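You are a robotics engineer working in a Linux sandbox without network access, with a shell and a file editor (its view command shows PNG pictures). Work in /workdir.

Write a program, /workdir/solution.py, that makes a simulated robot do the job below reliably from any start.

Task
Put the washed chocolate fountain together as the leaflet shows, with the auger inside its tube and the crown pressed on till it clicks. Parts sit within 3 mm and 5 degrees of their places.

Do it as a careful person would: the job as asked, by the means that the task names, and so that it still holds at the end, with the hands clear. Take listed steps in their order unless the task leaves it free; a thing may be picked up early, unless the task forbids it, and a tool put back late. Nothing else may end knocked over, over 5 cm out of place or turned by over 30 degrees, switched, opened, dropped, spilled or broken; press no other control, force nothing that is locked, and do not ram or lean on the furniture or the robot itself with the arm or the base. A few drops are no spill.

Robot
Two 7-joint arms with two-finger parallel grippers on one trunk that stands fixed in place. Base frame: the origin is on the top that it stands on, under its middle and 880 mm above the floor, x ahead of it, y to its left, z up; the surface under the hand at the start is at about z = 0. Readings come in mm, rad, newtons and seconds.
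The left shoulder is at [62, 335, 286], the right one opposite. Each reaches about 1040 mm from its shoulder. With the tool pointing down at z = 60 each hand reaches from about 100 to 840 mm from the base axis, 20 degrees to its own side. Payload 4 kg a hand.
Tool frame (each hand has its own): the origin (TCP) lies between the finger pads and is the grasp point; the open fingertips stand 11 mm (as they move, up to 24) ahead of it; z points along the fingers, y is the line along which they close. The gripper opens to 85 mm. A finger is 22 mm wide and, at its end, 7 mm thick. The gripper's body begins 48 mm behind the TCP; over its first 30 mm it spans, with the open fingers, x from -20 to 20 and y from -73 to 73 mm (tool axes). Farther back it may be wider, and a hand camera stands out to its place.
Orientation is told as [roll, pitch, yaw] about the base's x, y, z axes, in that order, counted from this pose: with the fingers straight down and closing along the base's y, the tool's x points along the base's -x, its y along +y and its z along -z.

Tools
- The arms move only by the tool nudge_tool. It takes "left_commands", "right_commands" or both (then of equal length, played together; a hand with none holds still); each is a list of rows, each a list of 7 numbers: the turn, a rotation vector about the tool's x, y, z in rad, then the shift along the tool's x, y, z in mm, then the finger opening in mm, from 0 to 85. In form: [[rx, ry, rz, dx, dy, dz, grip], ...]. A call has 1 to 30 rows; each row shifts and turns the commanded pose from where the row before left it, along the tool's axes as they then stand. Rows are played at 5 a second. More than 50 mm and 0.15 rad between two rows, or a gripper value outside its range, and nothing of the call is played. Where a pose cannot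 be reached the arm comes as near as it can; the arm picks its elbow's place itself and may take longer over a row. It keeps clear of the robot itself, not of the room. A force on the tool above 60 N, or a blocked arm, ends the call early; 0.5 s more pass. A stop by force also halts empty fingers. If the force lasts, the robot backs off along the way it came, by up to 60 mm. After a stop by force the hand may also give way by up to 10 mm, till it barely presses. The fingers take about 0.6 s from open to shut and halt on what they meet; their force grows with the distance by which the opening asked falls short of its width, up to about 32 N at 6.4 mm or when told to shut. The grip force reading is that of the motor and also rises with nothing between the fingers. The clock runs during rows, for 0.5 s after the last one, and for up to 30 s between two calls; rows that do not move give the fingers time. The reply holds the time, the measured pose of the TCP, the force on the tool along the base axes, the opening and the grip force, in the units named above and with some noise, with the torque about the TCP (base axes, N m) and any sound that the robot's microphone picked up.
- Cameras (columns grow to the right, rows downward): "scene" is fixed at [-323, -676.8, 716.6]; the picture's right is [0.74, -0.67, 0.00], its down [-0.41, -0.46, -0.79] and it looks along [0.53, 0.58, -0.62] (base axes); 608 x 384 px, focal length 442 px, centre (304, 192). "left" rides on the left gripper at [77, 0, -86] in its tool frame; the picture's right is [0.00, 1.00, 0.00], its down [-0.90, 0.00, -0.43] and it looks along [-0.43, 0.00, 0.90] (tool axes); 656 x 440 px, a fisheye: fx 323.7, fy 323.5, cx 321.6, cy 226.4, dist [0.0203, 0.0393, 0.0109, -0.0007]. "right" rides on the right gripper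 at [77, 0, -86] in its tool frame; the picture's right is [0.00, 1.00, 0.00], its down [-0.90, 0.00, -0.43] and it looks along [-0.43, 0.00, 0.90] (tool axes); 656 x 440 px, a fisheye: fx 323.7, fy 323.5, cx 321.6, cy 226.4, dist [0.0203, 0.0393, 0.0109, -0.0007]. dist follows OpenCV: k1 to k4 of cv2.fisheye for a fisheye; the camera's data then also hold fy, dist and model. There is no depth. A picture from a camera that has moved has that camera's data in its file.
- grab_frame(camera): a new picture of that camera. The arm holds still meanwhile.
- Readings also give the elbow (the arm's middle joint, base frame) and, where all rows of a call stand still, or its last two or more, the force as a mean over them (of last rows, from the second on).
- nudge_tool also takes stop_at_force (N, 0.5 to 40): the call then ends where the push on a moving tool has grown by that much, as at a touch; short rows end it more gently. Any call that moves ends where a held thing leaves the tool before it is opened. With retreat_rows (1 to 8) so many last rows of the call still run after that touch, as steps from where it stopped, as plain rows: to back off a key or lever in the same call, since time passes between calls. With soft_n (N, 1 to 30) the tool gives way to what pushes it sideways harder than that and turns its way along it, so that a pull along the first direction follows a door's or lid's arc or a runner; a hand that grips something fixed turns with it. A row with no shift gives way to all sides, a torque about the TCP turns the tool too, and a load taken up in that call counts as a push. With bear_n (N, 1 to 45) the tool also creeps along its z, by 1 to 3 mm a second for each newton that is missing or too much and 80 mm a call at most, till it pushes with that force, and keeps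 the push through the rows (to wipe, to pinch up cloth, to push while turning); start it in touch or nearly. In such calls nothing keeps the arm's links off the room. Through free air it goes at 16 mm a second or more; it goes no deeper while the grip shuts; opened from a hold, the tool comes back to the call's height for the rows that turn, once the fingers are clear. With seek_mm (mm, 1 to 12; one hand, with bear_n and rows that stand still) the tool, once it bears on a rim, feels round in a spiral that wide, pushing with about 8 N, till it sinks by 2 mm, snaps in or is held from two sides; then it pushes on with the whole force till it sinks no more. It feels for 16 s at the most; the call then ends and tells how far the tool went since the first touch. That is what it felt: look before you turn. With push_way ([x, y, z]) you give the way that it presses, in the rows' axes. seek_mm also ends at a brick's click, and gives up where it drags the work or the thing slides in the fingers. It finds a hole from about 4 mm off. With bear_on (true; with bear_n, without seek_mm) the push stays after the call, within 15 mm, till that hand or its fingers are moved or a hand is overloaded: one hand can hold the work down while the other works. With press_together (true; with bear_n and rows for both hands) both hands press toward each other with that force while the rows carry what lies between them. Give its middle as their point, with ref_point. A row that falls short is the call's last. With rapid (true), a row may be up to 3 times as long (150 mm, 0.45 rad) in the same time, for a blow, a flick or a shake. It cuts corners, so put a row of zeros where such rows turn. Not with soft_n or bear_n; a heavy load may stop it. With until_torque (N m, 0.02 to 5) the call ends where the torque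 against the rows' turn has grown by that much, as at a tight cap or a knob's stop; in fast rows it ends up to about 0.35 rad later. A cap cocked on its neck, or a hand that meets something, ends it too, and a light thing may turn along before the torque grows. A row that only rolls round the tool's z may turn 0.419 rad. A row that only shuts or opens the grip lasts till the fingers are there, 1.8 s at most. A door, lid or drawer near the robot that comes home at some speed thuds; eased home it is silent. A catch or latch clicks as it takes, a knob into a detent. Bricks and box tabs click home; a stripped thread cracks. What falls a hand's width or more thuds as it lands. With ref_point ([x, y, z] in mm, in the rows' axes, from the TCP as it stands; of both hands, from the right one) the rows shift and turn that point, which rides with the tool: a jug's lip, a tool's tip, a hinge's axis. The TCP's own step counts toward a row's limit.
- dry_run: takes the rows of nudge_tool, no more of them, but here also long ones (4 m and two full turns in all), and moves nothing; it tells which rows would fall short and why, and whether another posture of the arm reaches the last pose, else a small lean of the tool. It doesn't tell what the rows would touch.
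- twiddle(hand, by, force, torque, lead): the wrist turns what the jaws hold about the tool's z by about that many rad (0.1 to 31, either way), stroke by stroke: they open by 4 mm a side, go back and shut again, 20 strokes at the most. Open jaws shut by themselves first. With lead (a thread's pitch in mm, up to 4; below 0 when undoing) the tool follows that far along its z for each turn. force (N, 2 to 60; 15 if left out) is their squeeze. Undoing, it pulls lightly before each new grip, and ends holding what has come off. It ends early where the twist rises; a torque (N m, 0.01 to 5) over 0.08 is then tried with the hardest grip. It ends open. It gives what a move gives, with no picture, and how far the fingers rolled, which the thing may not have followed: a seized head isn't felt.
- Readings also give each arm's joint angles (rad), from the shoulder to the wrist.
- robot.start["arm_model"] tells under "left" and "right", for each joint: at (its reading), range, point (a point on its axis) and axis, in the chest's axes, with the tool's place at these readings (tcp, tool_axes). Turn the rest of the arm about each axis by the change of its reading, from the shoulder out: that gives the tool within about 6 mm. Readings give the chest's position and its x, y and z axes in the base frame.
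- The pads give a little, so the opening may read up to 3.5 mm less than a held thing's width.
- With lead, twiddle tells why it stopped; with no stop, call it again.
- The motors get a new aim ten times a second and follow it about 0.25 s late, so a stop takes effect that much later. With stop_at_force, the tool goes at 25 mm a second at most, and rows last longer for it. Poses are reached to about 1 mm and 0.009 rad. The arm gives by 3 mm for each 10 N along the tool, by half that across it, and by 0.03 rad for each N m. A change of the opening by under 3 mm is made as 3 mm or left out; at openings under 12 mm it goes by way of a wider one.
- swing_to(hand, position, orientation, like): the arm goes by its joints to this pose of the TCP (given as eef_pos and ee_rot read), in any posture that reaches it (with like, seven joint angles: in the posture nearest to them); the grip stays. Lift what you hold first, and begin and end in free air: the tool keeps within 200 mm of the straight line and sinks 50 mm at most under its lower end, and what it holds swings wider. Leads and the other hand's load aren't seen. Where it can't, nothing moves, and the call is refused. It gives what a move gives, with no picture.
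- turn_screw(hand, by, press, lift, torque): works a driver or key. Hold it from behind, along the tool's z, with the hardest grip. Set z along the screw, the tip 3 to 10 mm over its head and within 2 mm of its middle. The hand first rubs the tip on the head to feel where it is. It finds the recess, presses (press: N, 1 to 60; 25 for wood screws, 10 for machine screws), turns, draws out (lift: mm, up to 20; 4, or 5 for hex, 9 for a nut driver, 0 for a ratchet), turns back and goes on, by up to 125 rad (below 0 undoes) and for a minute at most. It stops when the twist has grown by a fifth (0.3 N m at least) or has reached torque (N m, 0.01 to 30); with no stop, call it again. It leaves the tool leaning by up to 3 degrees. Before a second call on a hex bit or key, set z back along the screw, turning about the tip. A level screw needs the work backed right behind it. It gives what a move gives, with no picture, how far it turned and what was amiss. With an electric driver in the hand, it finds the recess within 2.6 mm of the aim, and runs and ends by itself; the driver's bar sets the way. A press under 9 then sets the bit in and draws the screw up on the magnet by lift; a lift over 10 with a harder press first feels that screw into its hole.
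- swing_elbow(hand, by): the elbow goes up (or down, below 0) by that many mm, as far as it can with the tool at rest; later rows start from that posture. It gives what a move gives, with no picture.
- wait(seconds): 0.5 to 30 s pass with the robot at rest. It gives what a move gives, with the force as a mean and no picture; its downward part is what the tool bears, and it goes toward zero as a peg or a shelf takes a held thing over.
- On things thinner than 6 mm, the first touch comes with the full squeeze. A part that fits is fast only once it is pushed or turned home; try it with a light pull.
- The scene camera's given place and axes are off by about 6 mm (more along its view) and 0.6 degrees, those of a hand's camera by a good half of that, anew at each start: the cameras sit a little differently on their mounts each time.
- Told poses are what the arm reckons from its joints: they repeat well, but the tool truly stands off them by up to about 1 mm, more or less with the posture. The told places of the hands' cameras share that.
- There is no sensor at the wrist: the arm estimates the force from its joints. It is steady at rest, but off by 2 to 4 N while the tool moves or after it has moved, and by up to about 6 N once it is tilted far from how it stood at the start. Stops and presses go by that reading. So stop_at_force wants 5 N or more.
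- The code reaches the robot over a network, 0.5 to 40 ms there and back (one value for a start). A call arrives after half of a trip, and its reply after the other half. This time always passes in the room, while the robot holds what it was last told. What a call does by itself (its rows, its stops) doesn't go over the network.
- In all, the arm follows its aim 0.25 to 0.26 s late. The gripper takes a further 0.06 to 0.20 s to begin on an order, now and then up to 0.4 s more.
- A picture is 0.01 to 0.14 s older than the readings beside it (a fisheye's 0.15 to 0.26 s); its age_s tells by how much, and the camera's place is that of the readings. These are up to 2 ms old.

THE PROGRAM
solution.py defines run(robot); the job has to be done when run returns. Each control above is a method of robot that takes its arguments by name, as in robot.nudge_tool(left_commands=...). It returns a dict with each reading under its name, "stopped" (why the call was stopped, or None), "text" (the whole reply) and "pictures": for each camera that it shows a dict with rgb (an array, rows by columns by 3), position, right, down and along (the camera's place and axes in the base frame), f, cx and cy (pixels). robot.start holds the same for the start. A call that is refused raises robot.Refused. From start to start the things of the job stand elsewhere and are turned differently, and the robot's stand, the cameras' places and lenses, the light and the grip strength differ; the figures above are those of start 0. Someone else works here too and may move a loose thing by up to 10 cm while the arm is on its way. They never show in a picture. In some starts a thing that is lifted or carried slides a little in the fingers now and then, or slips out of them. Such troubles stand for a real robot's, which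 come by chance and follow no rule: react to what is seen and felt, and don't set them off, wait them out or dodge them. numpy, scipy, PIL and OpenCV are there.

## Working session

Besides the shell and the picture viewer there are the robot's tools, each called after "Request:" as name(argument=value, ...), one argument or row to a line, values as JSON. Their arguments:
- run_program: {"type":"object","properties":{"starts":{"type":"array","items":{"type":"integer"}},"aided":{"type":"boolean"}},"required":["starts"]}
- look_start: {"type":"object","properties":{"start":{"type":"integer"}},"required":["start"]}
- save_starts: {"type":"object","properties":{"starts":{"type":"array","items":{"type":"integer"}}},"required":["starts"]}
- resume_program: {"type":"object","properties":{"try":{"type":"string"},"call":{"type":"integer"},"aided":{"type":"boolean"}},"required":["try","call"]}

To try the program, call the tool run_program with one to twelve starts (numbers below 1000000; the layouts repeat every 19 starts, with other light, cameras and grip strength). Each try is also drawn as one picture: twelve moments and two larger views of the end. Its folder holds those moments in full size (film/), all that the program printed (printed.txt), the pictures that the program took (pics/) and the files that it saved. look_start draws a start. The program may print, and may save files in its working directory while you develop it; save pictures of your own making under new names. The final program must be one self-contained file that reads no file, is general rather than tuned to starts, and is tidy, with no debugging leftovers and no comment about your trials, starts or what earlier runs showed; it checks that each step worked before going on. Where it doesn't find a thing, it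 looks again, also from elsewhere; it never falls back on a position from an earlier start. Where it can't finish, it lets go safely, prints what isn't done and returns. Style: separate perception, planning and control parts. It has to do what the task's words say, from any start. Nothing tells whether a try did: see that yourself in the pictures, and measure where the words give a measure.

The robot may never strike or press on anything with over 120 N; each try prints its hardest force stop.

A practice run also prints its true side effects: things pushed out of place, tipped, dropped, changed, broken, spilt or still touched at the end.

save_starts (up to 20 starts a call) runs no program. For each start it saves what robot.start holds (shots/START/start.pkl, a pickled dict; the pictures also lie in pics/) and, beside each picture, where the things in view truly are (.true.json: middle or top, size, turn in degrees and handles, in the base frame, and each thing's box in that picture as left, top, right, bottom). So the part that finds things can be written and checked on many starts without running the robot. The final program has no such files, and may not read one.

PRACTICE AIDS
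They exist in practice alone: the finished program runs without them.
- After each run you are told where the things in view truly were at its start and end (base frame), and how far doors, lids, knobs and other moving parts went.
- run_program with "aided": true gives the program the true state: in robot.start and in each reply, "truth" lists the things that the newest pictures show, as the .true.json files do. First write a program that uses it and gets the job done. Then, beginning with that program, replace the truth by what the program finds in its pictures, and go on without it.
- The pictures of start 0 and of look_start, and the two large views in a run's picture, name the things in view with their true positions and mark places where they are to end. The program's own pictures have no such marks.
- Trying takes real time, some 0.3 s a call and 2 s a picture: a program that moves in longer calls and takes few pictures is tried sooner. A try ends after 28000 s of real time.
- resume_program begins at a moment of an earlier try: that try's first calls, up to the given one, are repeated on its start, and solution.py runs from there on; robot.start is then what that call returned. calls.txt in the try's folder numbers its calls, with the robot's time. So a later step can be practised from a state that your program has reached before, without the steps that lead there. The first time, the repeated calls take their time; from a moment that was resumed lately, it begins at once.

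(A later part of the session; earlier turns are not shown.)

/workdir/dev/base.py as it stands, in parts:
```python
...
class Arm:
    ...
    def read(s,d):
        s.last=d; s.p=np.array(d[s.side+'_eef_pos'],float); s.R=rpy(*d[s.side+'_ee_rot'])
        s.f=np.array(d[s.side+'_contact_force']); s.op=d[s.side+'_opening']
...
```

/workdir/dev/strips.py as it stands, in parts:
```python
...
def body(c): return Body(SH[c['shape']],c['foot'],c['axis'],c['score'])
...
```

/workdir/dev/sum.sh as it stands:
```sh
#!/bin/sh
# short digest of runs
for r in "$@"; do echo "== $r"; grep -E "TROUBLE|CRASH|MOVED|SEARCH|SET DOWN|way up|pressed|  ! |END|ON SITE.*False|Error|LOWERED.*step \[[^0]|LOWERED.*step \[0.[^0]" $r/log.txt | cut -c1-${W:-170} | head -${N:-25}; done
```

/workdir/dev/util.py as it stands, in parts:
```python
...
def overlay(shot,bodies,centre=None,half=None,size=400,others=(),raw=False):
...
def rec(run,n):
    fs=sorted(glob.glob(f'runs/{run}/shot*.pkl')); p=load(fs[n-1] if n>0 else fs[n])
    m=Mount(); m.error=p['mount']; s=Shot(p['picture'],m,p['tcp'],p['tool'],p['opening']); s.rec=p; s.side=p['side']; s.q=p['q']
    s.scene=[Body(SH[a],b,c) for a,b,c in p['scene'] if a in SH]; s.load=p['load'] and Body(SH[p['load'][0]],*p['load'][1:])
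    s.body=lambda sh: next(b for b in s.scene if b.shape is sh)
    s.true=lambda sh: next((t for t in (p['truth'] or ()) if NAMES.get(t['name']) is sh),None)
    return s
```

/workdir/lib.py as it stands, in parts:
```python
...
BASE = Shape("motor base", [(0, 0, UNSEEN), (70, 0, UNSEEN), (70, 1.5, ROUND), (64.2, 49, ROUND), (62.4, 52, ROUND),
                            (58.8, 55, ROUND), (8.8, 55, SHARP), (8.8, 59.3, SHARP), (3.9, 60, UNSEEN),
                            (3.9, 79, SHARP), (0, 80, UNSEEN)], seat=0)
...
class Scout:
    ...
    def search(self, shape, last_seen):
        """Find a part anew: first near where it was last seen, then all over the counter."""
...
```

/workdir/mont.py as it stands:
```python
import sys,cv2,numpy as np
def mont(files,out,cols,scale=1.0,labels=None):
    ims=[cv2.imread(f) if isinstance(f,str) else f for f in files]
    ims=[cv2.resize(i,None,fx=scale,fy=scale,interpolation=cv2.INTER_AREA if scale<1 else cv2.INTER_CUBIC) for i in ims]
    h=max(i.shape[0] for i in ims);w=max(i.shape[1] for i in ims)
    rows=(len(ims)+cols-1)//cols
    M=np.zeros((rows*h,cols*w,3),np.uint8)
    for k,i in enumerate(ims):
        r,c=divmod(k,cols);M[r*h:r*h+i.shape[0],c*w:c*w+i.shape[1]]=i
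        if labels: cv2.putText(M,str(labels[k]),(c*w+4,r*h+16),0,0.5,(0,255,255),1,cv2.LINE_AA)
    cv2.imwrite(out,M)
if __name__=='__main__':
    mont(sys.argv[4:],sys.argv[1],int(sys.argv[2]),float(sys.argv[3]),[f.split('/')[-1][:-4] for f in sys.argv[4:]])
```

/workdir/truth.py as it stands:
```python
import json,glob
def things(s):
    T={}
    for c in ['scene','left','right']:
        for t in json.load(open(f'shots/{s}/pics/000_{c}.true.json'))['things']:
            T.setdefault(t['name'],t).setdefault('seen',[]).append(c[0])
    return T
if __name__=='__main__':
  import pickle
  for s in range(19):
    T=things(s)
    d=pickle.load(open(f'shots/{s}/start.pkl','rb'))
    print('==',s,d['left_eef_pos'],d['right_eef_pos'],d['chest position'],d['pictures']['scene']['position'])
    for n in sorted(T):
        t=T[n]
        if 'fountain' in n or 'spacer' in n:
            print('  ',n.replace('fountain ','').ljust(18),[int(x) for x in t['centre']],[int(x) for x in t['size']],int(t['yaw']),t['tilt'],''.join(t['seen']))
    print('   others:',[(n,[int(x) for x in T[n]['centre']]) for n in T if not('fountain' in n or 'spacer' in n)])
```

Request:
run_program(
  starts=[28,34,36,38,45,39,40,41],
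  aided=true,
)

```text
start 28: the program ran to its end; ended at 528 s after 307 calls; force stops 0; side effects: none; picture: runs/024_start28/film.png
truly, at the start (base frame, mm): fountain motor base middle [262.0, 11.0, 40.0], turned -60.0 degrees; fountain bowl middle [247.0, -194.0, 16.0], turned 178.0 degrees; fountain auger middle [276.0, -404.0, 76.0], turned -66.0 degrees; fountain tube middle [381.0, -401.0, 79.0], turned 107.0 degrees; spacer collar middle [253.0, 423.0, 18.0], turned -112.0 degrees; large fountain tier middle [387.0, 363.0, 23.0], turned -87.0 degrees; middle fountain tier middle [396.0, 204.0, 23.0], turned -91.0 degrees; small fountain tier middle [256.0, 279.0, 23.0], turned -173.0 degrees; fountain crown middle [289.0, 178.0, 20.0], turned -87.0 degrees; beaker middle [450.0, -560.0, 55.0], turned -90.0 degrees; fountain peg board middle [317.0, -386.0, 14.0], turned -66.0 degrees; small shallow steel pan middle [560.0, -400.0, 33.0], turned -90.0 degrees; spray bottle trigger middle [633.0, -594.0, 225.0], turned to -0.0 degrees (shut 0.0, open 20.0); spray bottle middle [620.0, -560.0, 135.0], turned 110.0 degrees; highball glass middle [480.0, -690.0, 73.0], turned -90.0 degrees; probe thermometer middle [327.0, -673.0, 9.0], turned -86.0 degrees
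truly, at the end (base frame, mm): fountain motor base middle [262.0, 11.0, 40.0], turned -60.0 degrees; fountain bowl middle [262.0, 10.0, 71.0], turned -114.0 degrees; fountain auger middle [262.0, 10.0, 127.0], turned -55.0 degrees; fountain tube middle [262.0, 10.0, 130.0], turned 136.0 degrees; spacer collar middle [262.0, 9.0, 89.0], turned -14.0 degrees; large fountain tier middle [262.0, 10.0, 114.0], turned -140.0 degrees; middle fountain tier middle [262.0, 10.0, 144.0], turned -133.0 degrees; small fountain tier middle [262.0, 10.0, 174.0], turned 114.0 degrees; fountain crown middle [262.0, 10.0, 203.0], turned 175.0 degrees; hardness meter middle [247.0, -673.0, 9.0], turned -93.0 degrees; hardness meter power button middle [243.0, -754.0, 22.0], slid to -0.0 (shut 0.0, open 4.0); probe thermometer middle [327.0, -673.0, 9.0], turned -86.0 degrees; probe thermometer power button middle [332.0, -754.0, 22.0], slid to -0.0 (shut 0.0, open 4.0); beaker middle [450.0, -560.0, 55.0], turned -90.0 degrees; highball glass middle [480.0, -690.0, 73.0], turned -90.0 degrees; fountain peg board middle [317.0, -386.0, 14.0], turned -66.0 degrees
truly, parts that move: spray bottle trigger turns from 0 (shut) to 20 (open) degrees: -0 at the start, -0 to -0 on the way, -0 at the end; hardness meter power button slides from 0 (shut) to 4 (open) mm: -0 at the start, -0 to -0 on the way, -0 at the end; probe thermometer power button slides from 0 (shut) to 4 (open) mm: -0 at the start, -0 to -0 on the way, -0 at the end; spoon drawer slides from 0 (shut) to 368 (open) mm: 0 at the start, 0 to 0 on the way, 0 at the end; fork drawer slides from 0 (shut) to 368 (open) mm: 0 at the start, 0 to 0 on the way, 0 at the end
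Trouble: the middle tier slipped out of the right hand
Trouble: the left hand was stopped: stopped in row 2 (left hand): the held thing left the tool; the commanded pose is now the measured one
The fountain is put together.

start 34: the program ran to its end; ended at 540 s after 254 calls; force stops 0; side effects: cf collar on the floor; picture: runs/024_start34/film.png
truly, at the start (base frame, mm): fountain motor base middle [267.0, 24.0, 40.0], turned -102.0 degrees; fountain bowl middle [288.0, -190.0, 16.0], turned -98.0 degrees; fountain auger middle [276.0, -429.0, 76.0], turned -66.0 degrees; fountain tube middle [350.0, -355.0, 79.0], turned 117.0 degrees; spacer collar middle [256.0, 431.0, 16.0], turned 3.0 degrees; large fountain tier middle [385.0, 363.0, 23.0], turned -86.0 degrees; middle fountain tier middle [409.0, 205.0, 23.0], turned -86.0 degrees; small fountain tier middle [275.0, 306.0, 23.0], turned -105.0 degrees; fountain crown middle [308.0, 171.0, 20.0], turned 54.0 degrees; fountain peg board middle [317.0, -411.0, 14.0], turned -66.0 degrees; beaker middle [450.0, -560.0, 55.0], turned -90.0 degrees; small shallow steel pan middle [560.0, -400.0, 33.0], turned -90.0 degrees; spray bottle middle [620.0, -560.0, 135.0], turned 110.0 degrees; highball glass middle [480.0, -690.0, 73.0], turned -90.0 degrees; probe thermometer middle [327.0, -673.0, 9.0], turned -86.0 degrees; chocolate fountain leaflet middle [580.0, 300.0, 133.0], turned -90.0 degrees
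truly, at the end (base frame, mm): fountain motor base middle [267.0, 24.0, 40.0], turned -102.0 degrees; fountain bowl middle [266.0, 25.0, 71.0], turned -17.0 degrees; fountain auger middle [267.0, 25.0, 127.0], turned -46.0 degrees; fountain tube middle [266.0, 26.0, 130.0], turned -167.0 degrees; spacer collar middle [-72.0, -1006.0, -870.0], turned 68.0 degrees; large fountain tier middle [385.0, 363.0, 23.0], turned -86.0 degrees; middle fountain tier middle [409.0, 205.0, 23.0], turned -86.0 degrees; small fountain tier middle [275.0, 306.0, 23.0], turned -105.0 degrees; fountain crown middle [308.0, 171.0, 20.0], turned 54.0 degrees; hardness meter middle [247.0, -673.0, 9.0], turned -93.0 degrees; hardness meter power button middle [243.0, -754.0, 22.0], slid to -0.0 (shut 0.0, open 4.0); probe thermometer middle [327.0, -673.0, 9.0], turned -86.0 degrees; probe thermometer power button middle [332.0, -754.0, 22.0], slid to -0.0 (shut 0.0, open 4.0); beaker middle [450.0, -560.0, 55.0], turned -90.0 degrees; highball glass middle [480.0, -690.0, 73.0], turned -90.0 degrees; fountain peg board middle [317.0, -411.0, 14.0], turned -66.0 degrees
truly, parts that move: hardness meter power button slides from 0 (shut) to 4 (open) mm: -0 at the start, -0 to -0 on the way, -0 at the end; probe thermometer power button slides from 0 (shut) to 4 (open) mm: -0 at the start, -0 to -0 on the way, -0 at the end; spray bottle trigger turns from 0 (shut) to 20 (open) degrees: -0 at the start, -0 to -0 on the way, -0 at the end; spoon drawer slides from 0 (shut) to 368 (open) mm: 0 at the start, 0 to 0 on the way, 0 at the end; fork drawer slides from 0 (shut) to 368 (open) mm: 0 at the start, 0 to 0 on the way, 0 at the end
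Trouble: the fountain is not where it was
Trouble: the fountain is not where it was
Trouble: the spacer collar slipped out of the right hand
Trouble: the spacer collar is not where it was
Trouble: the spacer collar is not where it was
Trouble: the spacer collar is not where it was
Trouble: the spacer collar is not where it was
Trouble: neither hand can take the spacer collar
Not done: the spacer collar is not fitted; the large tier is not fitted; the middle tier is not fitted; the small tier is not fitted; the crown is not fitted; the crown has not clicked home

start 36: the program ran to its end; ended at 663 s after 445 calls; force stops 0; side effects: none; picture: runs/024_start36/film.png
truly, at the start (base frame, mm): fountain motor base middle [335.0, 2.0, 40.0], turned -85.0 degrees; fountain bowl middle [266.0, -232.0, 16.0], turned -72.0 degrees; fountain auger middle [258.0, -405.0, 76.0], turned -102.0 degrees; fountain tube middle [298.0, -435.0, 79.0], turned -101.0 degrees; spacer collar middle [230.0, 410.0, 16.0], turned 140.0 degrees; large fountain tier middle [384.0, 354.0, 23.0], turned -100.0 degrees; middle fountain tier middle [369.0, 195.0, 23.0], turned -100.0 degrees; small fountain tier middle [262.0, 284.0, 23.0], turned -103.0 degrees; fountain crown middle [247.0, 196.0, 20.0], turned -100.0 degrees; beaker middle [450.0, -560.0, 55.0], turned -90.0 degrees; fountain peg board middle [302.0, -414.0, 14.0], turned -102.0 degrees; small shallow steel pan middle [560.0, -400.0, 33.0], turned -90.0 degrees; spray bottle middle [620.0, -560.0, 135.0], turned 110.0 degrees; fountain tier board middle [329.0, 288.0, 4.0], turned -100.0 degrees; highball glass middle [480.0, -690.0, 73.0], turned -90.0 degrees; probe thermometer middle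 [327.0, -673.0, 9.0], turned -86.0 degrees
truly, at the end (base frame, mm): fountain motor base middle [335.0, 2.0, 40.0], turned -85.0 degrees; fountain bowl middle [336.0, 1.0, 71.0], turned -16.0 degrees; fountain auger middle [337.0, 0.0, 127.0], turned -12.0 degrees; fountain tube middle [338.0, -2.0, 131.0], turned -137.0 degrees; spacer collar middle [311.0, 36.0, 74.0], turned 17.0 degrees; large fountain tier middle [337.0, 0.0, 96.0], turned -174.0 degrees; middle fountain tier middle [338.0, -2.0, 126.0], turned -150.0 degrees; small fountain tier middle [339.0, -3.0, 156.0], turned -166.0 degrees; fountain crown middle [340.0, -4.0, 203.0], turned 176.0 degrees; hardness meter middle [247.0, -673.0, 9.0], turned -93.0 degrees; hardness meter power button middle [243.0, -754.0, 22.0], slid to -0.0 (shut 0.0, open 4.0); probe thermometer middle [327.0, -673.0, 9.0], turned -86.0 degrees; probe thermometer power button middle [332.0, -754.0, 22.0], slid to -0.0 (shut 0.0, open 4.0); beaker middle [450.0, -560.0, 55.0], turned -90.0 degrees; fountain peg board middle [302.0, -414.0, 14.0], turned -102.0 degrees; highball glass middle [480.0, -690.0, 73.0], turned -90.0 degrees
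truly, parts that move: hardness meter power button slides from 0 (shut) to 4 (open) mm: -0 at the start, -0 to -0 on the way, -0 at the end; probe thermometer power button slides from 0 (shut) to 4 (open) mm: -0 at the start, -0 to -0 on the way, -0 at the end; spray bottle trigger turns from 0 (shut) to 20 (open) degrees: -0 at the start, -0 to -0 on the way, -0 at the end; fork drawer slides from 0 (shut) to 368 (open) mm: 0 at the start, 0 to 0 on the way, 0 at the end
Trouble: the bowl is not where it was
Trouble: the tube slipped out of the left hand
Trouble: the spacer collar slipped (made)
Trouble: the middle tier did not go onto its place
The fountain is put together.

start 38: the program ran to its end; ended at 675 s after 379 calls; force stops 0; side effects: none; picture: runs/024_start38/film.png
truly, at the start (base frame, mm): fountain motor base middle [290.0, 26.0, 40.0], turned -8.0 degrees; fountain bowl middle [300.0, -199.0, 16.0], turned -119.0 degrees; fountain auger middle [324.0, -397.0, 76.0], turned -84.0 degrees; fountain tube middle [202.0, -474.0, 16.0], turned -66.0 degrees; spacer collar middle [264.0, 431.0, 18.0], turned -95.0 degrees; large fountain tier middle [397.0, 379.0, 23.0], turned -90.0 degrees; middle fountain tier middle [397.0, 191.0, 23.0], turned 177.0 degrees; small fountain tier middle [249.0, 311.0, 23.0], turned 143.0 degrees; fountain crown middle [289.0, 200.0, 20.0], turned -90.0 degrees; fountain peg board middle [368.0, -392.0, 14.0], turned -84.0 degrees; beaker middle [450.0, -560.0, 55.0], turned -90.0 degrees; small shallow steel pan middle [560.0, -400.0, 33.0], turned -90.0 degrees; spray bottle trigger middle [633.0, -594.0, 225.0], turned to -0.0 degrees (shut 0.0, open 20.0); fountain tier board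 middle [355.0, 305.0, 4.0], turned -90.0 degrees; spray bottle middle [620.0, -560.0, 135.0], turned 110.0 degrees; highball glass middle [480.0, -690.0, 73.0], turned -90.0 degrees
truly, at the end (base frame, mm): fountain motor base middle [290.0, 26.0, 40.0], turned -8.0 degrees; fountain bowl middle [290.0, 27.0, 71.0], turned -69.0 degrees; fountain auger middle [290.0, 27.0, 127.0], turned -46.0 degrees; fountain tube middle [290.0, 26.0, 130.0], turned -24.0 degrees; large fountain tier middle [290.0, 26.0, 114.0], turned -117.0 degrees; middle fountain tier middle [290.0, 27.0, 144.0], turned 88.0 degrees; small fountain tier middle [291.0, 26.0, 174.0], turned 21.0 degrees; fountain crown middle [291.0, 26.0, 202.0], turned -166.0 degrees; hardness meter middle [247.0, -673.0, 9.0], turned -93.0 degrees; hardness meter power button middle [243.0, -754.0, 22.0], slid to -0.0 (shut 0.0, open 4.0); probe thermometer middle [327.0, -673.0, 9.0], turned -86.0 degrees; probe thermometer power button middle [332.0, -754.0, 22.0], slid to -0.0 (shut 0.0, open 4.0); beaker middle [450.0, -560.0, 55.0], turned -90.0 degrees; highball glass middle [480.0, -690.0, 73.0], turned -90.0 degrees; fountain peg board middle [369.0, -392.0, 14.0], turned -84.0 degrees; spray bottle trigger middle [633.0, -594.0, 225.0], turned to -0.0 degrees (shut 0.0, open 20.0)
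truly, parts that move: spray bottle trigger turns from 0 (shut) to 20 (open) degrees: -0 at the start, -0 to -0 on the way, -0 at the end; hardness meter power button slides from 0 (shut) to 4 (open) mm: -0 at the start, -0 to -0 on the way, -0 at the end; probe thermometer power button slides from 0 (shut) to 4 (open) mm: -0 at the start, -0 to -0 on the way, -0 at the end; fork drawer slides from 0 (shut) to 368 (open) mm: 0 at the start, 0 to 0 on the way, 0 at the end; spoon drawer slides from 0 (shut) to 368 (open) mm: 0 at the start, 0 to 0 on the way, 0 at the end
Trouble: the tube is not where it was
Trouble: the tube is not where it was
Trouble: the right arm found no way to its aim
Trouble: the left arm found no way to its aim
Trouble: the right arm found no way to its aim
Trouble: the left arm found no way to its aim
Trouble: the right arm found no way to its aim
Trouble: the left arm found no way to its aim
Trouble: the right arm found no way to its aim
Trouble: the left arm found no way to its aim
Trouble: the right arm found no way to its aim
Trouble: the left arm found no way to its aim
Trouble: the right arm found no way to its aim
Trouble: the left arm found no way to its aim
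Trouble: the right arm found no way to its aim
Trouble: the left arm found no way to its aim
Not done: the crown has not clicked home

start 45: the program ran to its end; ended at 564 s after 326 calls; force stops 0; side effects: none; picture: runs/024_start45/film.png
truly, at the start (base frame, mm): fountain motor base middle [291.0, 51.0, 40.0], turned 22.0 degrees; fountain bowl middle [227.0, -175.0, 16.0], turned -173.0 degrees; fountain auger middle [274.0, -371.0, 76.0], turned -92.0 degrees; fountain tube middle [307.0, -512.0, 17.0], turned 0.0 degrees; spacer collar middle [196.0, 486.0, 18.0], turned -97.0 degrees; large fountain tier middle [353.0, 411.0, 23.0], turned -5.0 degrees; middle fountain tier middle [329.0, 269.0, 23.0], turned -97.0 degrees; small fountain tier middle [220.0, 368.0, 23.0], turned -97.0 degrees; fountain crown middle [185.0, 268.0, 20.0], turned -26.0 degrees; beaker middle [400.0, -510.0, 55.0], turned -90.0 degrees; highball glass middle [430.0, -640.0, 73.0], turned -90.0 degrees; probe thermometer middle [273.0, -623.0, 9.0], turned -81.0 degrees; probe thermometer power button middle [285.0, -703.0, 22.0], slid to -0.0 (shut 0.0, open 4.0); hardness meter middle [197.0, -623.0, 9.0], turned -93.0 degrees; hardness meter power button middle [193.0, -704.0, 22.0], slid to -0.0 (shut 0.0, open 4.0); chocolate fountain leaflet middle [532.0, 370.0, 133.0], turned -90.0 degrees
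truly, at the end (base frame, mm): fountain motor base middle [291.0, 51.0, 40.0], turned 22.0 degrees; fountain bowl middle [291.0, 51.0, 71.0], turned 37.0 degrees; fountain auger middle [291.0, 51.0, 127.0], turned 26.0 degrees; fountain tube middle [291.0, 51.0, 130.0], turned -34.0 degrees; large fountain tier middle [291.0, 51.0, 114.0], turned -81.0 degrees; middle fountain tier middle [291.0, 51.0, 144.0], turned -168.0 degrees; small fountain tier middle [291.0, 51.0, 174.0], turned -180.0 degrees; fountain crown middle [291.0, 51.0, 203.0], turned -103.0 degrees; hardness meter power button middle [193.0, -704.0, 22.0], slid to -0.0 (shut 0.0, open 4.0); hardness meter middle [197.0, -623.0, 9.0], turned -93.0 degrees; probe thermometer power button middle [285.0, -703.0, 22.0], slid to -0.0 (shut 0.0, open 4.0); probe thermometer middle [273.0, -623.0, 9.0], turned -81.0 degrees; highball glass middle [430.0, -640.0, 73.0], turned -90.0 degrees; beaker middle [400.0, -510.0, 55.0], turned -90.0 degrees; fountain tier board middle [285.0, 360.0, 4.0], turned -97.0 degrees; fountain peg board middle [319.0, -372.0, 14.0], turned -92.0 degrees
truly, parts that move: probe thermometer power button slides from 0 (shut) to 4 (open) mm: -0 at the start, -0 to -0 on the way, -0 at the end; hardness meter power button slides from 0 (shut) to 4 (open) mm: -0 at the start, -0 to -0 on the way, -0 at the end; spray bottle trigger turns from 0 (shut) to 20 (open) degrees: -0 at the start, -0 to -0 on the way, -0 at the end; spoon drawer slides from 0 (shut) to 368 (open) mm: 0 at the start, 0 to 0 on the way, 0 at the end; fork drawer slides from 0 (shut) to 368 (open) mm: 0 at the start, 0 to 0 on the way, 0 at the end
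The fountain is put together.

start 39: the program ran to its end; ended at 518 s after 313 calls; force stops 0; side effects: none; picture: runs/024_start39/film.png
truly, at the start (base frame, mm): fountain motor base middle [272.0, 42.0, 40.0], turned -91.0 degrees; fountain bowl middle [251.0, -194.0, 16.0], turned 90.0 degrees; fountain auger middle [293.0, -438.0, 76.0], turned -97.0 degrees; fountain tube middle [426.0, -321.0, 71.0], turned 88.0 degrees; spacer collar middle [323.0, 447.0, 15.0], turned -56.0 degrees; large fountain tier middle [404.0, 331.0, 23.0], turned 174.0 degrees; middle fountain tier middle [400.0, 205.0, 23.0], turned -90.0 degrees; small fountain tier middle [280.0, 290.0, 23.0], turned -90.0 degrees; fountain crown middle [292.0, 164.0, 20.0], turned -46.0 degrees; fountain peg board middle [338.0, -443.0, 14.0], turned -97.0 degrees; beaker middle [450.0, -560.0, 55.0], turned -90.0 degrees; small shallow steel pan middle [560.0, -400.0, 33.0], turned -90.0 degrees; fountain tier board middle [345.0, 290.0, 4.0], turned -90.0 degrees; spray bottle trigger middle [633.0, -594.0, 225.0], turned to -0.0 degrees (shut 0.0, open 20.0); spray bottle middle [620.0, -560.0, 135.0], turned 110.0 degrees; highball glass middle [480.0, -690.0, 73.0], turned -90.0 degrees
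truly, at the end (base frame, mm): fountain motor base middle [272.0, 42.0, 40.0], turned -91.0 degrees; fountain bowl middle [271.0, 42.0, 71.0], turned -162.0 degrees; fountain auger middle [272.0, 42.0, 127.0], turned -90.0 degrees; fountain tube middle [271.0, 43.0, 130.0], turned 147.0 degrees; spacer collar middle [271.0, 42.0, 89.0], turned -151.0 degrees; large fountain tier middle [270.0, 43.0, 114.0], turned 22.0 degrees; middle fountain tier middle [271.0, 43.0, 144.0], turned -117.0 degrees; small fountain tier middle [271.0, 43.0, 174.0], turned 171.0 degrees; fountain crown middle [271.0, 43.0, 203.0], turned -45.0 degrees; hardness meter middle [247.0, -673.0, 9.0], turned -93.0 degrees; hardness meter power button middle [243.0, -754.0, 22.0], slid to -0.0 (shut 0.0, open 4.0); probe thermometer middle [327.0, -673.0, 9.0], turned -86.0 degrees; probe thermometer power button middle [332.0, -754.0, 22.0], slid to -0.0 (shut 0.0, open 4.0); beaker middle [450.0, -560.0, 55.0], turned -90.0 degrees; fountain peg board middle [338.0, -443.0, 14.0], turned -97.0 degrees; highball glass middle [480.0, -690.0, 73.0], turned -90.0 degrees
truly, parts that move: spray bottle trigger turns from 0 (shut) to 20 (open) degrees: -0 at the start, -0 to -0 on the way, -0 at the end; hardness meter power button slides from 0 (shut) to 4 (open) mm: -0 at the start, -0 to -0 on the way, -0 at the end; probe thermometer power button slides from 0 (shut) to 4 (open) mm: -0 at the start, -0 to -0 on the way, -0 at the end; fork drawer slides from 0 (shut) to 368 (open) mm: 0 at the start, 0 to 0 on the way, 0 at the end; spoon drawer slides from 0 (shut) to 368 (open) mm: 0 at the start, 0 to 0 on the way, 0 at the end
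Trouble: the large tier slipped (made)
The fountain is put together.

start 40: the program ran to its end; ended at 954 s after 442 calls; force stops 0; side effects: none; picture: runs/024_start40/film.png
truly, at the start (base frame, mm): fountain motor base middle [338.0, 13.0, 40.0], turned 168.0 degrees; fountain bowl middle [324.0, -183.0, 16.0], turned 12.0 degrees; fountain auger middle [242.0, -410.0, 76.0], turned -92.0 degrees; fountain tube middle [265.0, -317.0, 71.0], turned -1.0 degrees; spacer collar middle [251.0, 420.0, 18.0], turned -54.0 degrees; large fountain tier middle [383.0, 363.0, 23.0], turned -90.0 degrees; middle fountain tier middle [394.0, 203.0, 23.0], turned -90.0 degrees; small fountain tier middle [275.0, 289.0, 23.0], turned -90.0 degrees; fountain crown middle [301.0, 161.0, 20.0], turned 112.0 degrees; beaker middle [450.0, -560.0, 55.0], turned -90.0 degrees; fountain peg board middle [287.0, -412.0, 14.0], turned -92.0 degrees; fountain tier board middle [340.0, 288.0, 4.0], turned -90.0 degrees; small shallow steel pan middle [560.0, -400.0, 33.0], turned -90.0 degrees; spray bottle middle [620.0, -560.0, 135.0], turned 110.0 degrees; chocolate fountain leaflet middle [579.0, 289.0, 133.0], turned -91.0 degrees; highball glass middle [480.0, -690.0, 73.0], turned -90.0 degrees
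truly, at the end (base frame, mm): fountain motor base middle [338.0, 13.0, 40.0], turned 168.0 degrees; fountain bowl middle [339.0, 12.0, 71.0], turned 82.0 degrees; fountain tube middle [340.0, 13.0, 130.0], turned 85.0 degrees; large fountain tier middle [339.0, 13.0, 114.0], turned -148.0 degrees; middle fountain tier middle [339.0, 13.0, 144.0], turned -122.0 degrees; small fountain tier middle [340.0, 13.0, 174.0], turned 172.0 degrees; fountain crown middle [12.0, -248.0, 12.0], turned -32.0 degrees; hardness meter middle [247.0, -673.0, 9.0], turned -93.0 degrees; hardness meter power button middle [243.0, -754.0, 22.0], slid to -0.0 (shut 0.0, open 4.0); probe thermometer middle [327.0, -673.0, 9.0], turned -86.0 degrees; probe thermometer power button middle [332.0, -754.0, 22.0], slid to -0.0 (shut 0.0, open 4.0); beaker middle [450.0, -560.0, 55.0], turned -90.0 degrees; fountain peg board middle [287.0, -412.0, 14.0], turned -92.0 degrees; highball glass middle [480.0, -690.0, 73.0], turned -90.0 degrees; spray bottle trigger middle [633.0, -594.0, 225.0], turned to -0.0 degrees (shut 0.0, open 20.0); wiping cloth middle [281.0, -921.0, 1.0], its own corners [[216.0, -806.0, 1.0], [212.0, -1026.0, 2.0], [224.0, -1032.0, 3.0], [220.0, -812.0, 3.0]], 53% lying open
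truly, parts that move: hardness meter power button slides from 0 (shut) to 4 (open) mm: -0 at the start, -0 to -0 on the way, -0 at the end; probe thermometer power button slides from 0 (shut) to 4 (open) mm: -0 at the start, -0 to -0 on the way, -0 at the end; spray bottle trigger turns from 0 (shut) to 20 (open) degrees: -0 at the start, -0 to -0 on the way, -0 at the end; spoon drawer slides from 0 (shut) to 368 (open) mm: 0 at the start, 0 to 0 on the way, 0 at the end; fork drawer slides from 0 (shut) to 368 (open) mm: 0 at the start, 0 to 0 on the way, 0 at the end; test kit drawer slides from 0 (shut) to 368 (open) mm: 0 at the start, 0 to 0 on the way, 0 at the end
Trouble: the crown slipped (made)
Trouble: neither hand can take the crown
Trouble: neither hand can take the crown
Trouble: the crown was not found
Trouble: neither hand can take the crown
Trouble: neither hand can take the crown
Trouble: neither hand can take the crown
Trouble: the crown is not where it was
Not done: the crown is not fitted; the crown has not clicked home

start 41: the program ran to its end; ended at 576 s after 336 calls; force stops 0; side effects: none; picture: runs/024_start41/film.png
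truly, at the start (base frame, mm): fountain motor base middle [346.0, 51.0, 40.0], turned -85.0 degrees; fountain bowl middle [259.0, -187.0, 16.0], turned 131.0 degrees; fountain auger middle [316.0, -424.0, 76.0], turned -91.0 degrees; fountain tube middle [285.0, -342.0, 71.0], turned 109.0 degrees; spacer collar middle [269.0, 420.0, 18.0], turned -92.0 degrees; large fountain tier middle [385.0, 381.0, 23.0], turned -92.0 degrees; middle fountain tier middle [392.0, 221.0, 23.0], turned -92.0 degrees; small fountain tier middle [252.0, 320.0, 23.0], turned 134.0 degrees; fountain crown middle [254.0, 216.0, 20.0], turned 99.0 degrees; fountain peg board middle [361.0, -425.0, 14.0], turned -91.0 degrees; beaker middle [450.0, -560.0, 55.0], turned -90.0 degrees; small shallow steel pan middle [560.0, -400.0, 33.0], turned -90.0 degrees; spray bottle middle [620.0, -560.0, 135.0], turned 110.0 degrees; fountain tier board middle [340.0, 307.0, 4.0], turned -92.0 degrees; highball glass middle [480.0, -690.0, 73.0], turned -90.0 degrees; chocolate fountain leaflet middle [580.0, 300.0, 133.0], turned -90.0 degrees
truly, at the end (base frame, mm): fountain motor base middle [346.0, 51.0, 40.0], turned -85.0 degrees; fountain bowl middle [346.0, 50.0, 71.0], turned -136.0 degrees; fountain auger middle [346.0, 51.0, 127.0], turned -124.0 degrees; fountain tube middle [347.0, 50.0, 130.0], turned 170.0 degrees; large fountain tier middle [346.0, 51.0, 114.0], turned -134.0 degrees; middle fountain tier middle [347.0, 50.0, 144.0], turned -123.0 degrees; small fountain tier middle [347.0, 50.0, 174.0], turned 153.0 degrees; fountain crown middle [347.0, 50.0, 203.0], turned 42.0 degrees; hardness meter middle [247.0, -673.0, 9.0], turned -93.0 degrees; hardness meter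 power button middle [243.0, -754.0, 22.0], slid to -0.0 (shut 0.0, open 4.0); probe thermometer middle [327.0, -673.0, 9.0], turned -86.0 degrees; probe thermometer power button middle [332.0, -754.0, 22.0], slid to -0.0 (shut 0.0, open 4.0); beaker middle [450.0, -560.0, 55.0], turned -90.0 degrees; highball glass middle [480.0, -690.0, 73.0], turned -90.0 degrees; fountain peg board middle [361.0, -425.0, 14.0], turned -91.0 degrees; spray bottle trigger middle [633.0, -594.0, 225.0], turned to -0.0 degrees (shut 0.0, open 20.0)
truly, parts that move: hardness meter power button slides from 0 (shut) to 4 (open) mm: -0 at the start, -0 to -0 on the way, -0 at the end; probe thermometer power button slides from 0 (shut) to 4 (open) mm: -0 at the start, -0 to -0 on the way, -0 at the end; spray bottle trigger turns from 0 (shut) to 20 (open) degrees: -0 at the start, -0 to -0 on the way, -0 at the end
Trouble: the large tier is not where it was
Trouble: the small tier slipped (made)
The fountain is put together.
```

```bash
cd /workdir; N=14 W=150 dev/sum.sh runs/024_start28; awk '/PICK spacer/{f=1} f{print}' runs/024_start34/log.txt | grep -v "feel\|CARRY\|  shot\|swing" | cut -c1-200 | head -42
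```

```text
== runs/024_start28
54 way up <tub 0.46 [381.2,-400.5,79.0] t0.0 err[0.2,0.5,0.0]> [-0.0,-0.0,1.0]
333   ! ['stopped in row 4 (right hand): the held thing left the tool; the commanded pose is now the measured one']
333 TROUBLE the middle tier slipped out of the right hand
337 SEARCH middle tier <mid 0.00 [395.3,203.2,95.0] t0.3 err[-1.7,1.2,72.0]>
520   ! ['heard: snap']
520 pressed 36.00 [-1.3,6.5,32.2] True
522   ! ['stopped in row 2 (left hand): the held thing left the tool; the commanded pose is now the measured one']
522 TROUBLE the left hand was stopped: stopped in row 2 (left hand): the held thing left the tool; the commanded pose is now the measured one
528 END wall 971.79
284 PICK spacer collar right cost 1.91 lean 0.85 depth 11 toward [-0.1,0.9,-0.3]   
284 seen <spa 0.71 [255.9,431.3,16.1] t17.3 err[-0.1,0.3,0.1] T19> [-0.1,-0.8,-0.2]
284 still 0.75 of 0.71
287 seen <spa 0.72 [256.1,430.9,17.6] t17.7 err[0.1,-0.1,1.6] T19> [0.2,-0.4,1.5]
287 still 0.74 of 0.72
290 at grip [0.2,0.2,0.2]
291 gripped 42.40 [-0.4,0.1,0.7] [0.1,0.4,0.5]
293 FAKE shift (-45, 40, 0)
293 load <spa 0.60 [256.1,430.9,121.5] t18.0 err[0.1,-0.1,0.5] T19> change [0.7,0.0,0.1] [0.1,0.1,0.2]
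305   travel right #0 2.47 rad 12.4s tcp [163.9,117.4,248.6] q [1.4,0.7,-0.6,1.5,-2.2,-1.8,0.6] qerr 0.06
305 load <spa 0.66 [171.9,113.8,227.4] t0.9 err[-0.1,-0.2,1.4] T1> change [-0.7,1.2,-0.1] [0.6,0.1,0.7]
305 marker <bow 0.05 [221.6,68.3,71.2] t0.0 err[-44.4,43.3,0.2]> [-0.8,3.6,0.0]
305 TROUBLE the fountain is not where it was
323   travel right #4 3.00 rad 16.5s tcp [215.7,-610.6,289.8] q [-0.8,0.1,0.3,1.9,-0.0,1.2,0.6] qerr 0.29
332   travel left #0 1.31 rad 8.5s tcp [203.3,81.4,363.8] q [1.6,-0.3,0.2,2.0,0.3,1.2,-0.6] qerr 0.43
336   travel left #0 1.56 rad 4.2s tcp [205.5,46.8,363.6] q [1.4,0.1,0.0,1.6,0.3,1.6,-2.2] qerr 0.04
336 fountain <bow 0.69 [267.2,24.6,71.1] t0.0 err[1.2,-0.4,0.1]> <bow 0.13 [302.0,158.2,71.2] t0.0 err[36.0,133.2,0.2]> <bow 0.11 [282.6,-3.1,71.2] t0.0 err[16.6,-28.1,0.2]>
336 load <spa 0.64 [205.9,-605.1,269.1] t49.6 err[-1.1,-1.1,0.1] T49> change [-0.8,-1.2,0.4] [-0.3,-0.0,-0.3]
344   travel left #0 1.17 rad 7.8s tcp [214.8,610.5,289.8] q [1.0,-0.8,1.2,1.9,0.7,1.6,-2.0] qerr 0.24
348   ! ['heard: thud', 'stopped (right hand): the held thing left the tool; the commanded pose is now the measured one']
348   travel trouble the spacer collar slipped out of the right hand 52 from [-0.8,0.1,0.3,1.9,-0.0,1.2,0.6]
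348 TROUBLE the spacer collar slipped out of the right hand
351 SEARCH spacer collar <spa 0.64 [308.4,-470.8,283.7] t30.5 err[337.4,468.2,262.7] T90>
354   MOVED spacer collar [-29.0, -939.0, 21.0] [-72.0, -1006.0, -870.0] T 90 0
354   ! ['heard: thud, thud']
354   travel right #0 1.28 rad 3.6s tcp [256.0,-380.7,287.3] q [-0.9,-0.5,-0.6,2.2,-0.0,1.1,-0.7] qerr 0.12
364   travel right #0 2.80 rad 9.6s tcp [276.0,-590.6,265.6] q [-1.8,0.8,-1.1,1.5,0.0,1.6,2.1] qerr 0.10
364 candidates <spa 0.32 [384.0,-412.0,29.5] t62.8 err[456.0,594.0,899.5]> <spa 0.22 [329.8,-673.3,17.8] t0.0 err[401.8,332.7,887.8]> <spa 0.12 [366.2,-379.2,21.2] t90.0 err[438.2,626.8,891.2]>
376   travel right #0 2.15 rad 12.0s tcp [321.4,-349.9,209.0] q [-1.5,-0.6,-1.1,2.4,-0.6,0.8,-0.1] qerr 0.13
381   travel right #0 2.32 rad 5.6s tcp [320.0,-477.0,190.3] q [-1.7,0.4,-0.7,2.2,-0.6,0.9,2.2] qerr 0.23
381   closer <spa 0.35 [387.2,-406.7,29.6] t70.4 err[459.2,599.3,899.6]>
391   travel right #0 2.05 rad 6.9s tcp [349.2,-691.9,192.0] q [-1.0,0.3,-0.1,2.0,-0.1,0.5,0.2] qerr 0.07
398   travel right #0 1.59 rad 5.3s tcp [348.5,-653.3,191.7] q [-1.5,0.5,-0.6,1.7,-0.1,1.0,1.8] qerr 0.14
398   closer <spa 0.35 [387.2,-406.7,29.6] t70.4 err[459.2,599.3,899.6]> <spa 0.40 [332.2,-708.0,21.2] t90.0 err[404.2,298.0,891.2]>
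409   travel right #0 2.40 rad 7.1s tcp [236.1,-717.2,126.8] q [-1.5,0.6,0.2,2.0,-1.0,1.0,-0.6] qerr 0.45
409 PICK spacer collar right cost 5.66 lean 0.85 depth 11 toward [0.0,0.0,-1.0]   
410 seen <spa 0.07 [330.6,-710.0,21.2] t90.0 err[402.6,296.0,891.2]> [-1.6,-2.0,-0.0]
410 TROUBLE the spacer collar is not where it was
411 SEARCH spacer collar <spa 0.40 [332.2,-708.0,21.2] t90.0 err[404.2,298.0,891.2]>
417   travel right #0 2.06 rad 4.6s tcp [230.4,-681.4,287.4] q [-1.5,0.1,-0.1,1.9,-0.4,1.0,1.3] qerr 0.13
426   travel right #0 2.57 rad 8.5s tcp [258.4,-580.6,245.6] q [1.1,-0.6,1.4,2.0,0.6,1.3,2.2] qerr 0.03
426 candidates <spa 0.58 [245.6,-708.6,22.2] t92.3 err[317.6,297.4,892.2]> <spa 0.33 [324.0,-707.7,18.4] t85.5 err[396.0,298.3,888.4]> <spa 0.33 [241.5,-856.5,21.2] t90.0 err[313.5,149.5,891.2]>
```

```bash
cd /workdir && for r in runs/0{09,1,2}*_start*; do [ -f $r/log.txt ] && awk -v r=$r '/gripped/{g=$1} /TROUBLE.*slipped out/{s=$1; l=$0} /SEARCH/{if(s){sub(/runs\//,"",r); print r, "dt", s-g, substr($0,index($0,"<")); s=0}}' $r/log.txt; done | cut -c1-150; ls -d runs/0{09,1,2}*_start* | wc -l; for r in runs/02[014]*_start*; do awk '/gripped/{g=$1} /ease/{if(g){printf "%d ", $1-g; g=0}} END{print ""}' $r/log.txt; done | head -24
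```

```text
016_start12 dt 5 <aug 0.52 [214.1,-254.7,246.5] t12.8 err[-41.9,-111.7,235.5] T90>
017_start16 dt 4 <sma 0.52 [302.6,238.9,146.7] t3.3 err[16.6,-24.1,123.7]>
017_start8 dt 7 <aug 0.52 [249.0,-0.6,247.6] t0.9 err[-107.0,-32.6,236.6] T90>
019_start11 dt 9 <aug 0.60 [200.2,-359.8,175.0] t0.3 err[24.2,91.2,163.0] T90>
019_start16 dt 6 <aug 0.56 [240.2,-160.4,191.3] t11.0 err[5.2,-91.4,180.3] T90>
019_start8 dt 1 <bow 0.00 [346.1,-94.8,95.8] t0.2 err[1.1,1.2,79.8]>
019_start8 dt 14 <bow 0.59 [230.1,-124.4,124.3] t0.3 err[5.1,-18.4,108.3]>
020_start20 dt 1 <sma 0.00 [280.4,290.2,122.6] t0.3 err[-5.6,-1.8,99.6]>
020_start21 dt 22 <lar 0.49 [338.9,14.4,123.2] t0.1 err[-0.1,0.4,9.2]>
020_start27 dt 4 <aug 0.52 [254.7,-281.9,178.9] t3.7 err[-1.3,-55.9,163.9] T94>
021_start29 dt 2 <sma 0.00 [277.1,290.5,122.7] t0.3 err[-29.9,-23.5,99.7]>
021_start32 dt 2 <spa 0.00 [193.0,462.6,102.3] t14.3 err[-3.0,-0.4,87.3] T16>
024_start28 dt 1 <mid 0.00 [395.3,203.2,95.0] t0.3 err[-1.7,1.2,72.0]>
024_start34 dt 57 <spa 0.64 [308.4,-470.8,283.7] t30.5 err[337.4,468.2,262.7] T90>
024_start36 dt 2 <tub 0.00 [298.5,-433.9,177.8] t0.5 err[-0.5,-3.9,98.8]>
76
22 15 14 19 11 14 12 14 
14 22 12 13 15 12 11 13 
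11 20 13 12 11 10 12 12 
11 13 16 12 15 12 13 13 13 
14 14 14 16 12 12 12 11 
15 17 12 21 14 12 14 13 
22 14 16 17 16 15 12 12 15 12 
14 20 9 23 13 16 22 10 13 10 
16 

15 17 15 23 20 14 14 15 16 
15 14 18 13 15 17 14 16 15 
16 20 18 16 17 17 14 15 15 
17 21 18 17 14 16 20 15 
16 30 17 17 14 14 16 14 

15 17 16 15 18 19 14 14 14 

16 17 16 17 15 14 17 15 

13 16 13 23 12 12 13 14 
55 17 13 
15 17 16 14 12 11 14 
13 14 18 13 13 15 12 16 14 
```

```bash
cd /workdir && awk '/DROP/{f=1} f{print}' runs/024_start36/log.txt | grep -E "DROP|SEARCH|ON SITE|LOWERED|TROUBLE|candidates|closer|  ! |shot" | grep -B1 -E "DROP|SEARCH|ON SITE|LOWERED|TROUBLE|candidates|closer|  ! " | grep -v "^--" | cut -c1-170 | awk '!/LOWERED middle/ || c++<3' | head -50
```

```text
362 DROP spacer collar from [305.1,42.6,228.8]
364   ! ['heard: thud']
366 TROUBLE the spacer collar slipped (made)
368 SEARCH spacer collar <spa 0.53 [305.1,42.5,228.7] t0.2 err[-5.9,5.5,154.7] T15>
392   shot 44 left wall 702
392 ON SITE <spa 0.32 [335.2,1.8,89.2] t1.2 err[24.2,-35.2,15.2] T15> [-0.0,0.7,0.4] True
420   shot 49 left wall 754
430 LOWERED large tier step [0.0,0.0,0.0] foot [-0.3,-0.1,14.6] lowest 13.83
432   shot 50 left wall 776
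432 ON SITE <lar 0.37 [333.1,2.1,112.8] t1.9 err[-3.9,3.1,16.8] T5> [-1.8,0.1,-1.1] True
455   shot 55 left wall 815
460 LOWERED middle tier step [0.0,0.0,0.0] foot [-0.1,-0.6,72.5] lowest 0.00
461   shot 56 left wall 826
466 LOWERED middle tier step [0.0,0.0,0.0] foot [0.6,-0.8,72.3] lowest 0.00
469 LOWERED middle tier step [0.8,0.0,0.0] foot [1.1,-0.7,72.2] lowest 0.00
473   shot 57 left wall 850
488   shot 58 left wall 878
502   shot 59 left wall 904
517 TROUBLE the middle tier did not go onto its place
525   shot 62 left wall 947
531   shot 63 left wall 959
543   shot 64 left wall 986
556   shot 65 left wall 1051
556 ON SITE <mid 0.38 [336.9,-1.3,141.5] t0.1 err[-1.1,0.7,15.5] T5> [-0.4,-0.7,-2.4] True
580   shot 70 left wall 1111
589 LOWERED small tier step [0.0,0.0,0.0] foot [-0.1,-0.2,-4.2] lowest 0.00
592   shot 71 left wall 1149
592 ON SITE <sma 0.35 [336.3,-2.8,172.7] t0.9 err[-2.7,0.2,16.7] T5> [-1.3,-0.6,-1.2] True
616   shot 76 left wall 1206
621 LOWERED crown step [0.0,0.0,0.0] foot [0.4,-0.3,11.4] lowest 0.00
622   shot 77 left wall 1219
627 LOWERED crown step [0.0,0.0,0.0] foot [0.4,-0.4,11.3] lowest 0.00
630 LOWERED crown step [0.8,0.0,0.0] foot [0.8,-0.8,11.3] lowest 0.00
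633 LOWERED crown step [-0.7,0.6,0.0] foot [-0.9,0.8,11.8] lowest 0.00
633   shot 78 left wall 1246
638 LOWERED crown step [0.1,-1.1,0.0] foot [0.6,-1.4,10.4] lowest 0.00
642 LOWERED crown step [0.7,1.0,0.0] foot [0.4,0.1,11.0] lowest 0.00
645 LOWERED crown step [-1.3,-0.2,0.0] foot [-0.9,-0.9,10.9] lowest 0.00
649   ! ['heard: snap']
649 LOWERED crown step [1.3,-0.8,0.0] foot [0.4,-0.4,1.2] lowest 0.00
654   shot 79 left wall 1296
654 ON SITE <cro 0.64 [339.0,-3.6,203.7] t1.3 err[-1.0,0.4,0.7] T3> [1.2,-1.2,1.4] True
```

```bash
cd /workdir && grep -h "ON SITE" runs/02[014]_*/log.txt | sed 's/.*SITE <\([a-z]*\) \([0-9.]*\).* \([A-Za-z]*\)$/\1 \2\3/;s/True//;s/False/F/' | sort -k1,1 -k2,2n | awk '{a[$1]=a[$1]" "$2} END{for(k in a) print k, a[k]}' | cut -c1-200; cat > dev/t19.py <<'EOF'
from util import *
T=[]
for run,n in (('024_start36',43),('024_start36',44),('024_start36',50),('024_start36',65),('024_start36',71)):
    s=rec(run,n); c=s.body(BASE).foot+[0,0,105]
    T.append(overlay(s,[],c,95,380))
import re
U=[]
for run in ('024_start28','024_start45','024_start39','024_start41','024_start40'):
    L=open(f'runs/{run}/log.txt').read().split('\n'); i=next(i for i,l in enumerate(L) if 'ON SITE <spa' in l); n=int(re.search(r'shot (\d+)',L[i-1]).group(1))
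    s=rec(run,n); U.append(overlay(s,[],s.body(BASE).foot+[0,0,105],95,380))
cv2.imwrite('v/a.png',np.vstack([np.hstack(T),np.hstack(U)]))
EOF
python3 dev/t19.py
```

```text
sma  0.17 0.35 0.51 0.51 0.52 0.53 0.54 0.55 0.56 0.57 0.57 0.57 0.57 0.58 0.58 0.58 0.58 0.59 0.60 0.60 0.60 0.60 0.61
tub  0.42 0.49 0.53 0.54 0.55 0.55 0.57 0.57 0.58 0.58 0.58 0.58 0.60 0.60 0.61 0.61 0.62 0.63 0.64 0.64 0.67 0.70 0.71
spa  0.32 0.47 0.48 0.51 0.53 0.54 0.54 0.54 0.55 0.56 0.56 0.57 0.58 0.58 0.58 0.58 0.62 0.62 0.63 0.63 0.66 0.68
cro  0.18 0.18 0.18 0.18 0.19 0.48 0.53 0.55 0.56 0.57 0.59 0.59 0.60 0.60 0.64 0.64 0.65 0.66 0.66 0.67 0.67 0.67 0.68 0.69 0.73 0.74
bow  0.61 0.66 0.66 0.66 0.67 0.67 0.68 0.68 0.68 0.68 0.69 0.69 0.69 0.69 0.69 0.70 0.70 0.70 0.71 0.71 0.71 0.71 0.72 0.74
mid  0.38 0.43 0.45 0.45 0.46 0.47 0.48 0.49 0.51 0.51 0.51 0.51 0.52 0.54 0.54 0.54 0.55 0.55 0.55 0.57 0.60 0.61
lar  0.37 0.45 0.52 0.55 0.56 0.56 0.56 0.57 0.57 0.59 0.59 0.60 0.60 0.61 0.62 0.63 0.63 0.65 0.65 0.67 0.69 0.70
```

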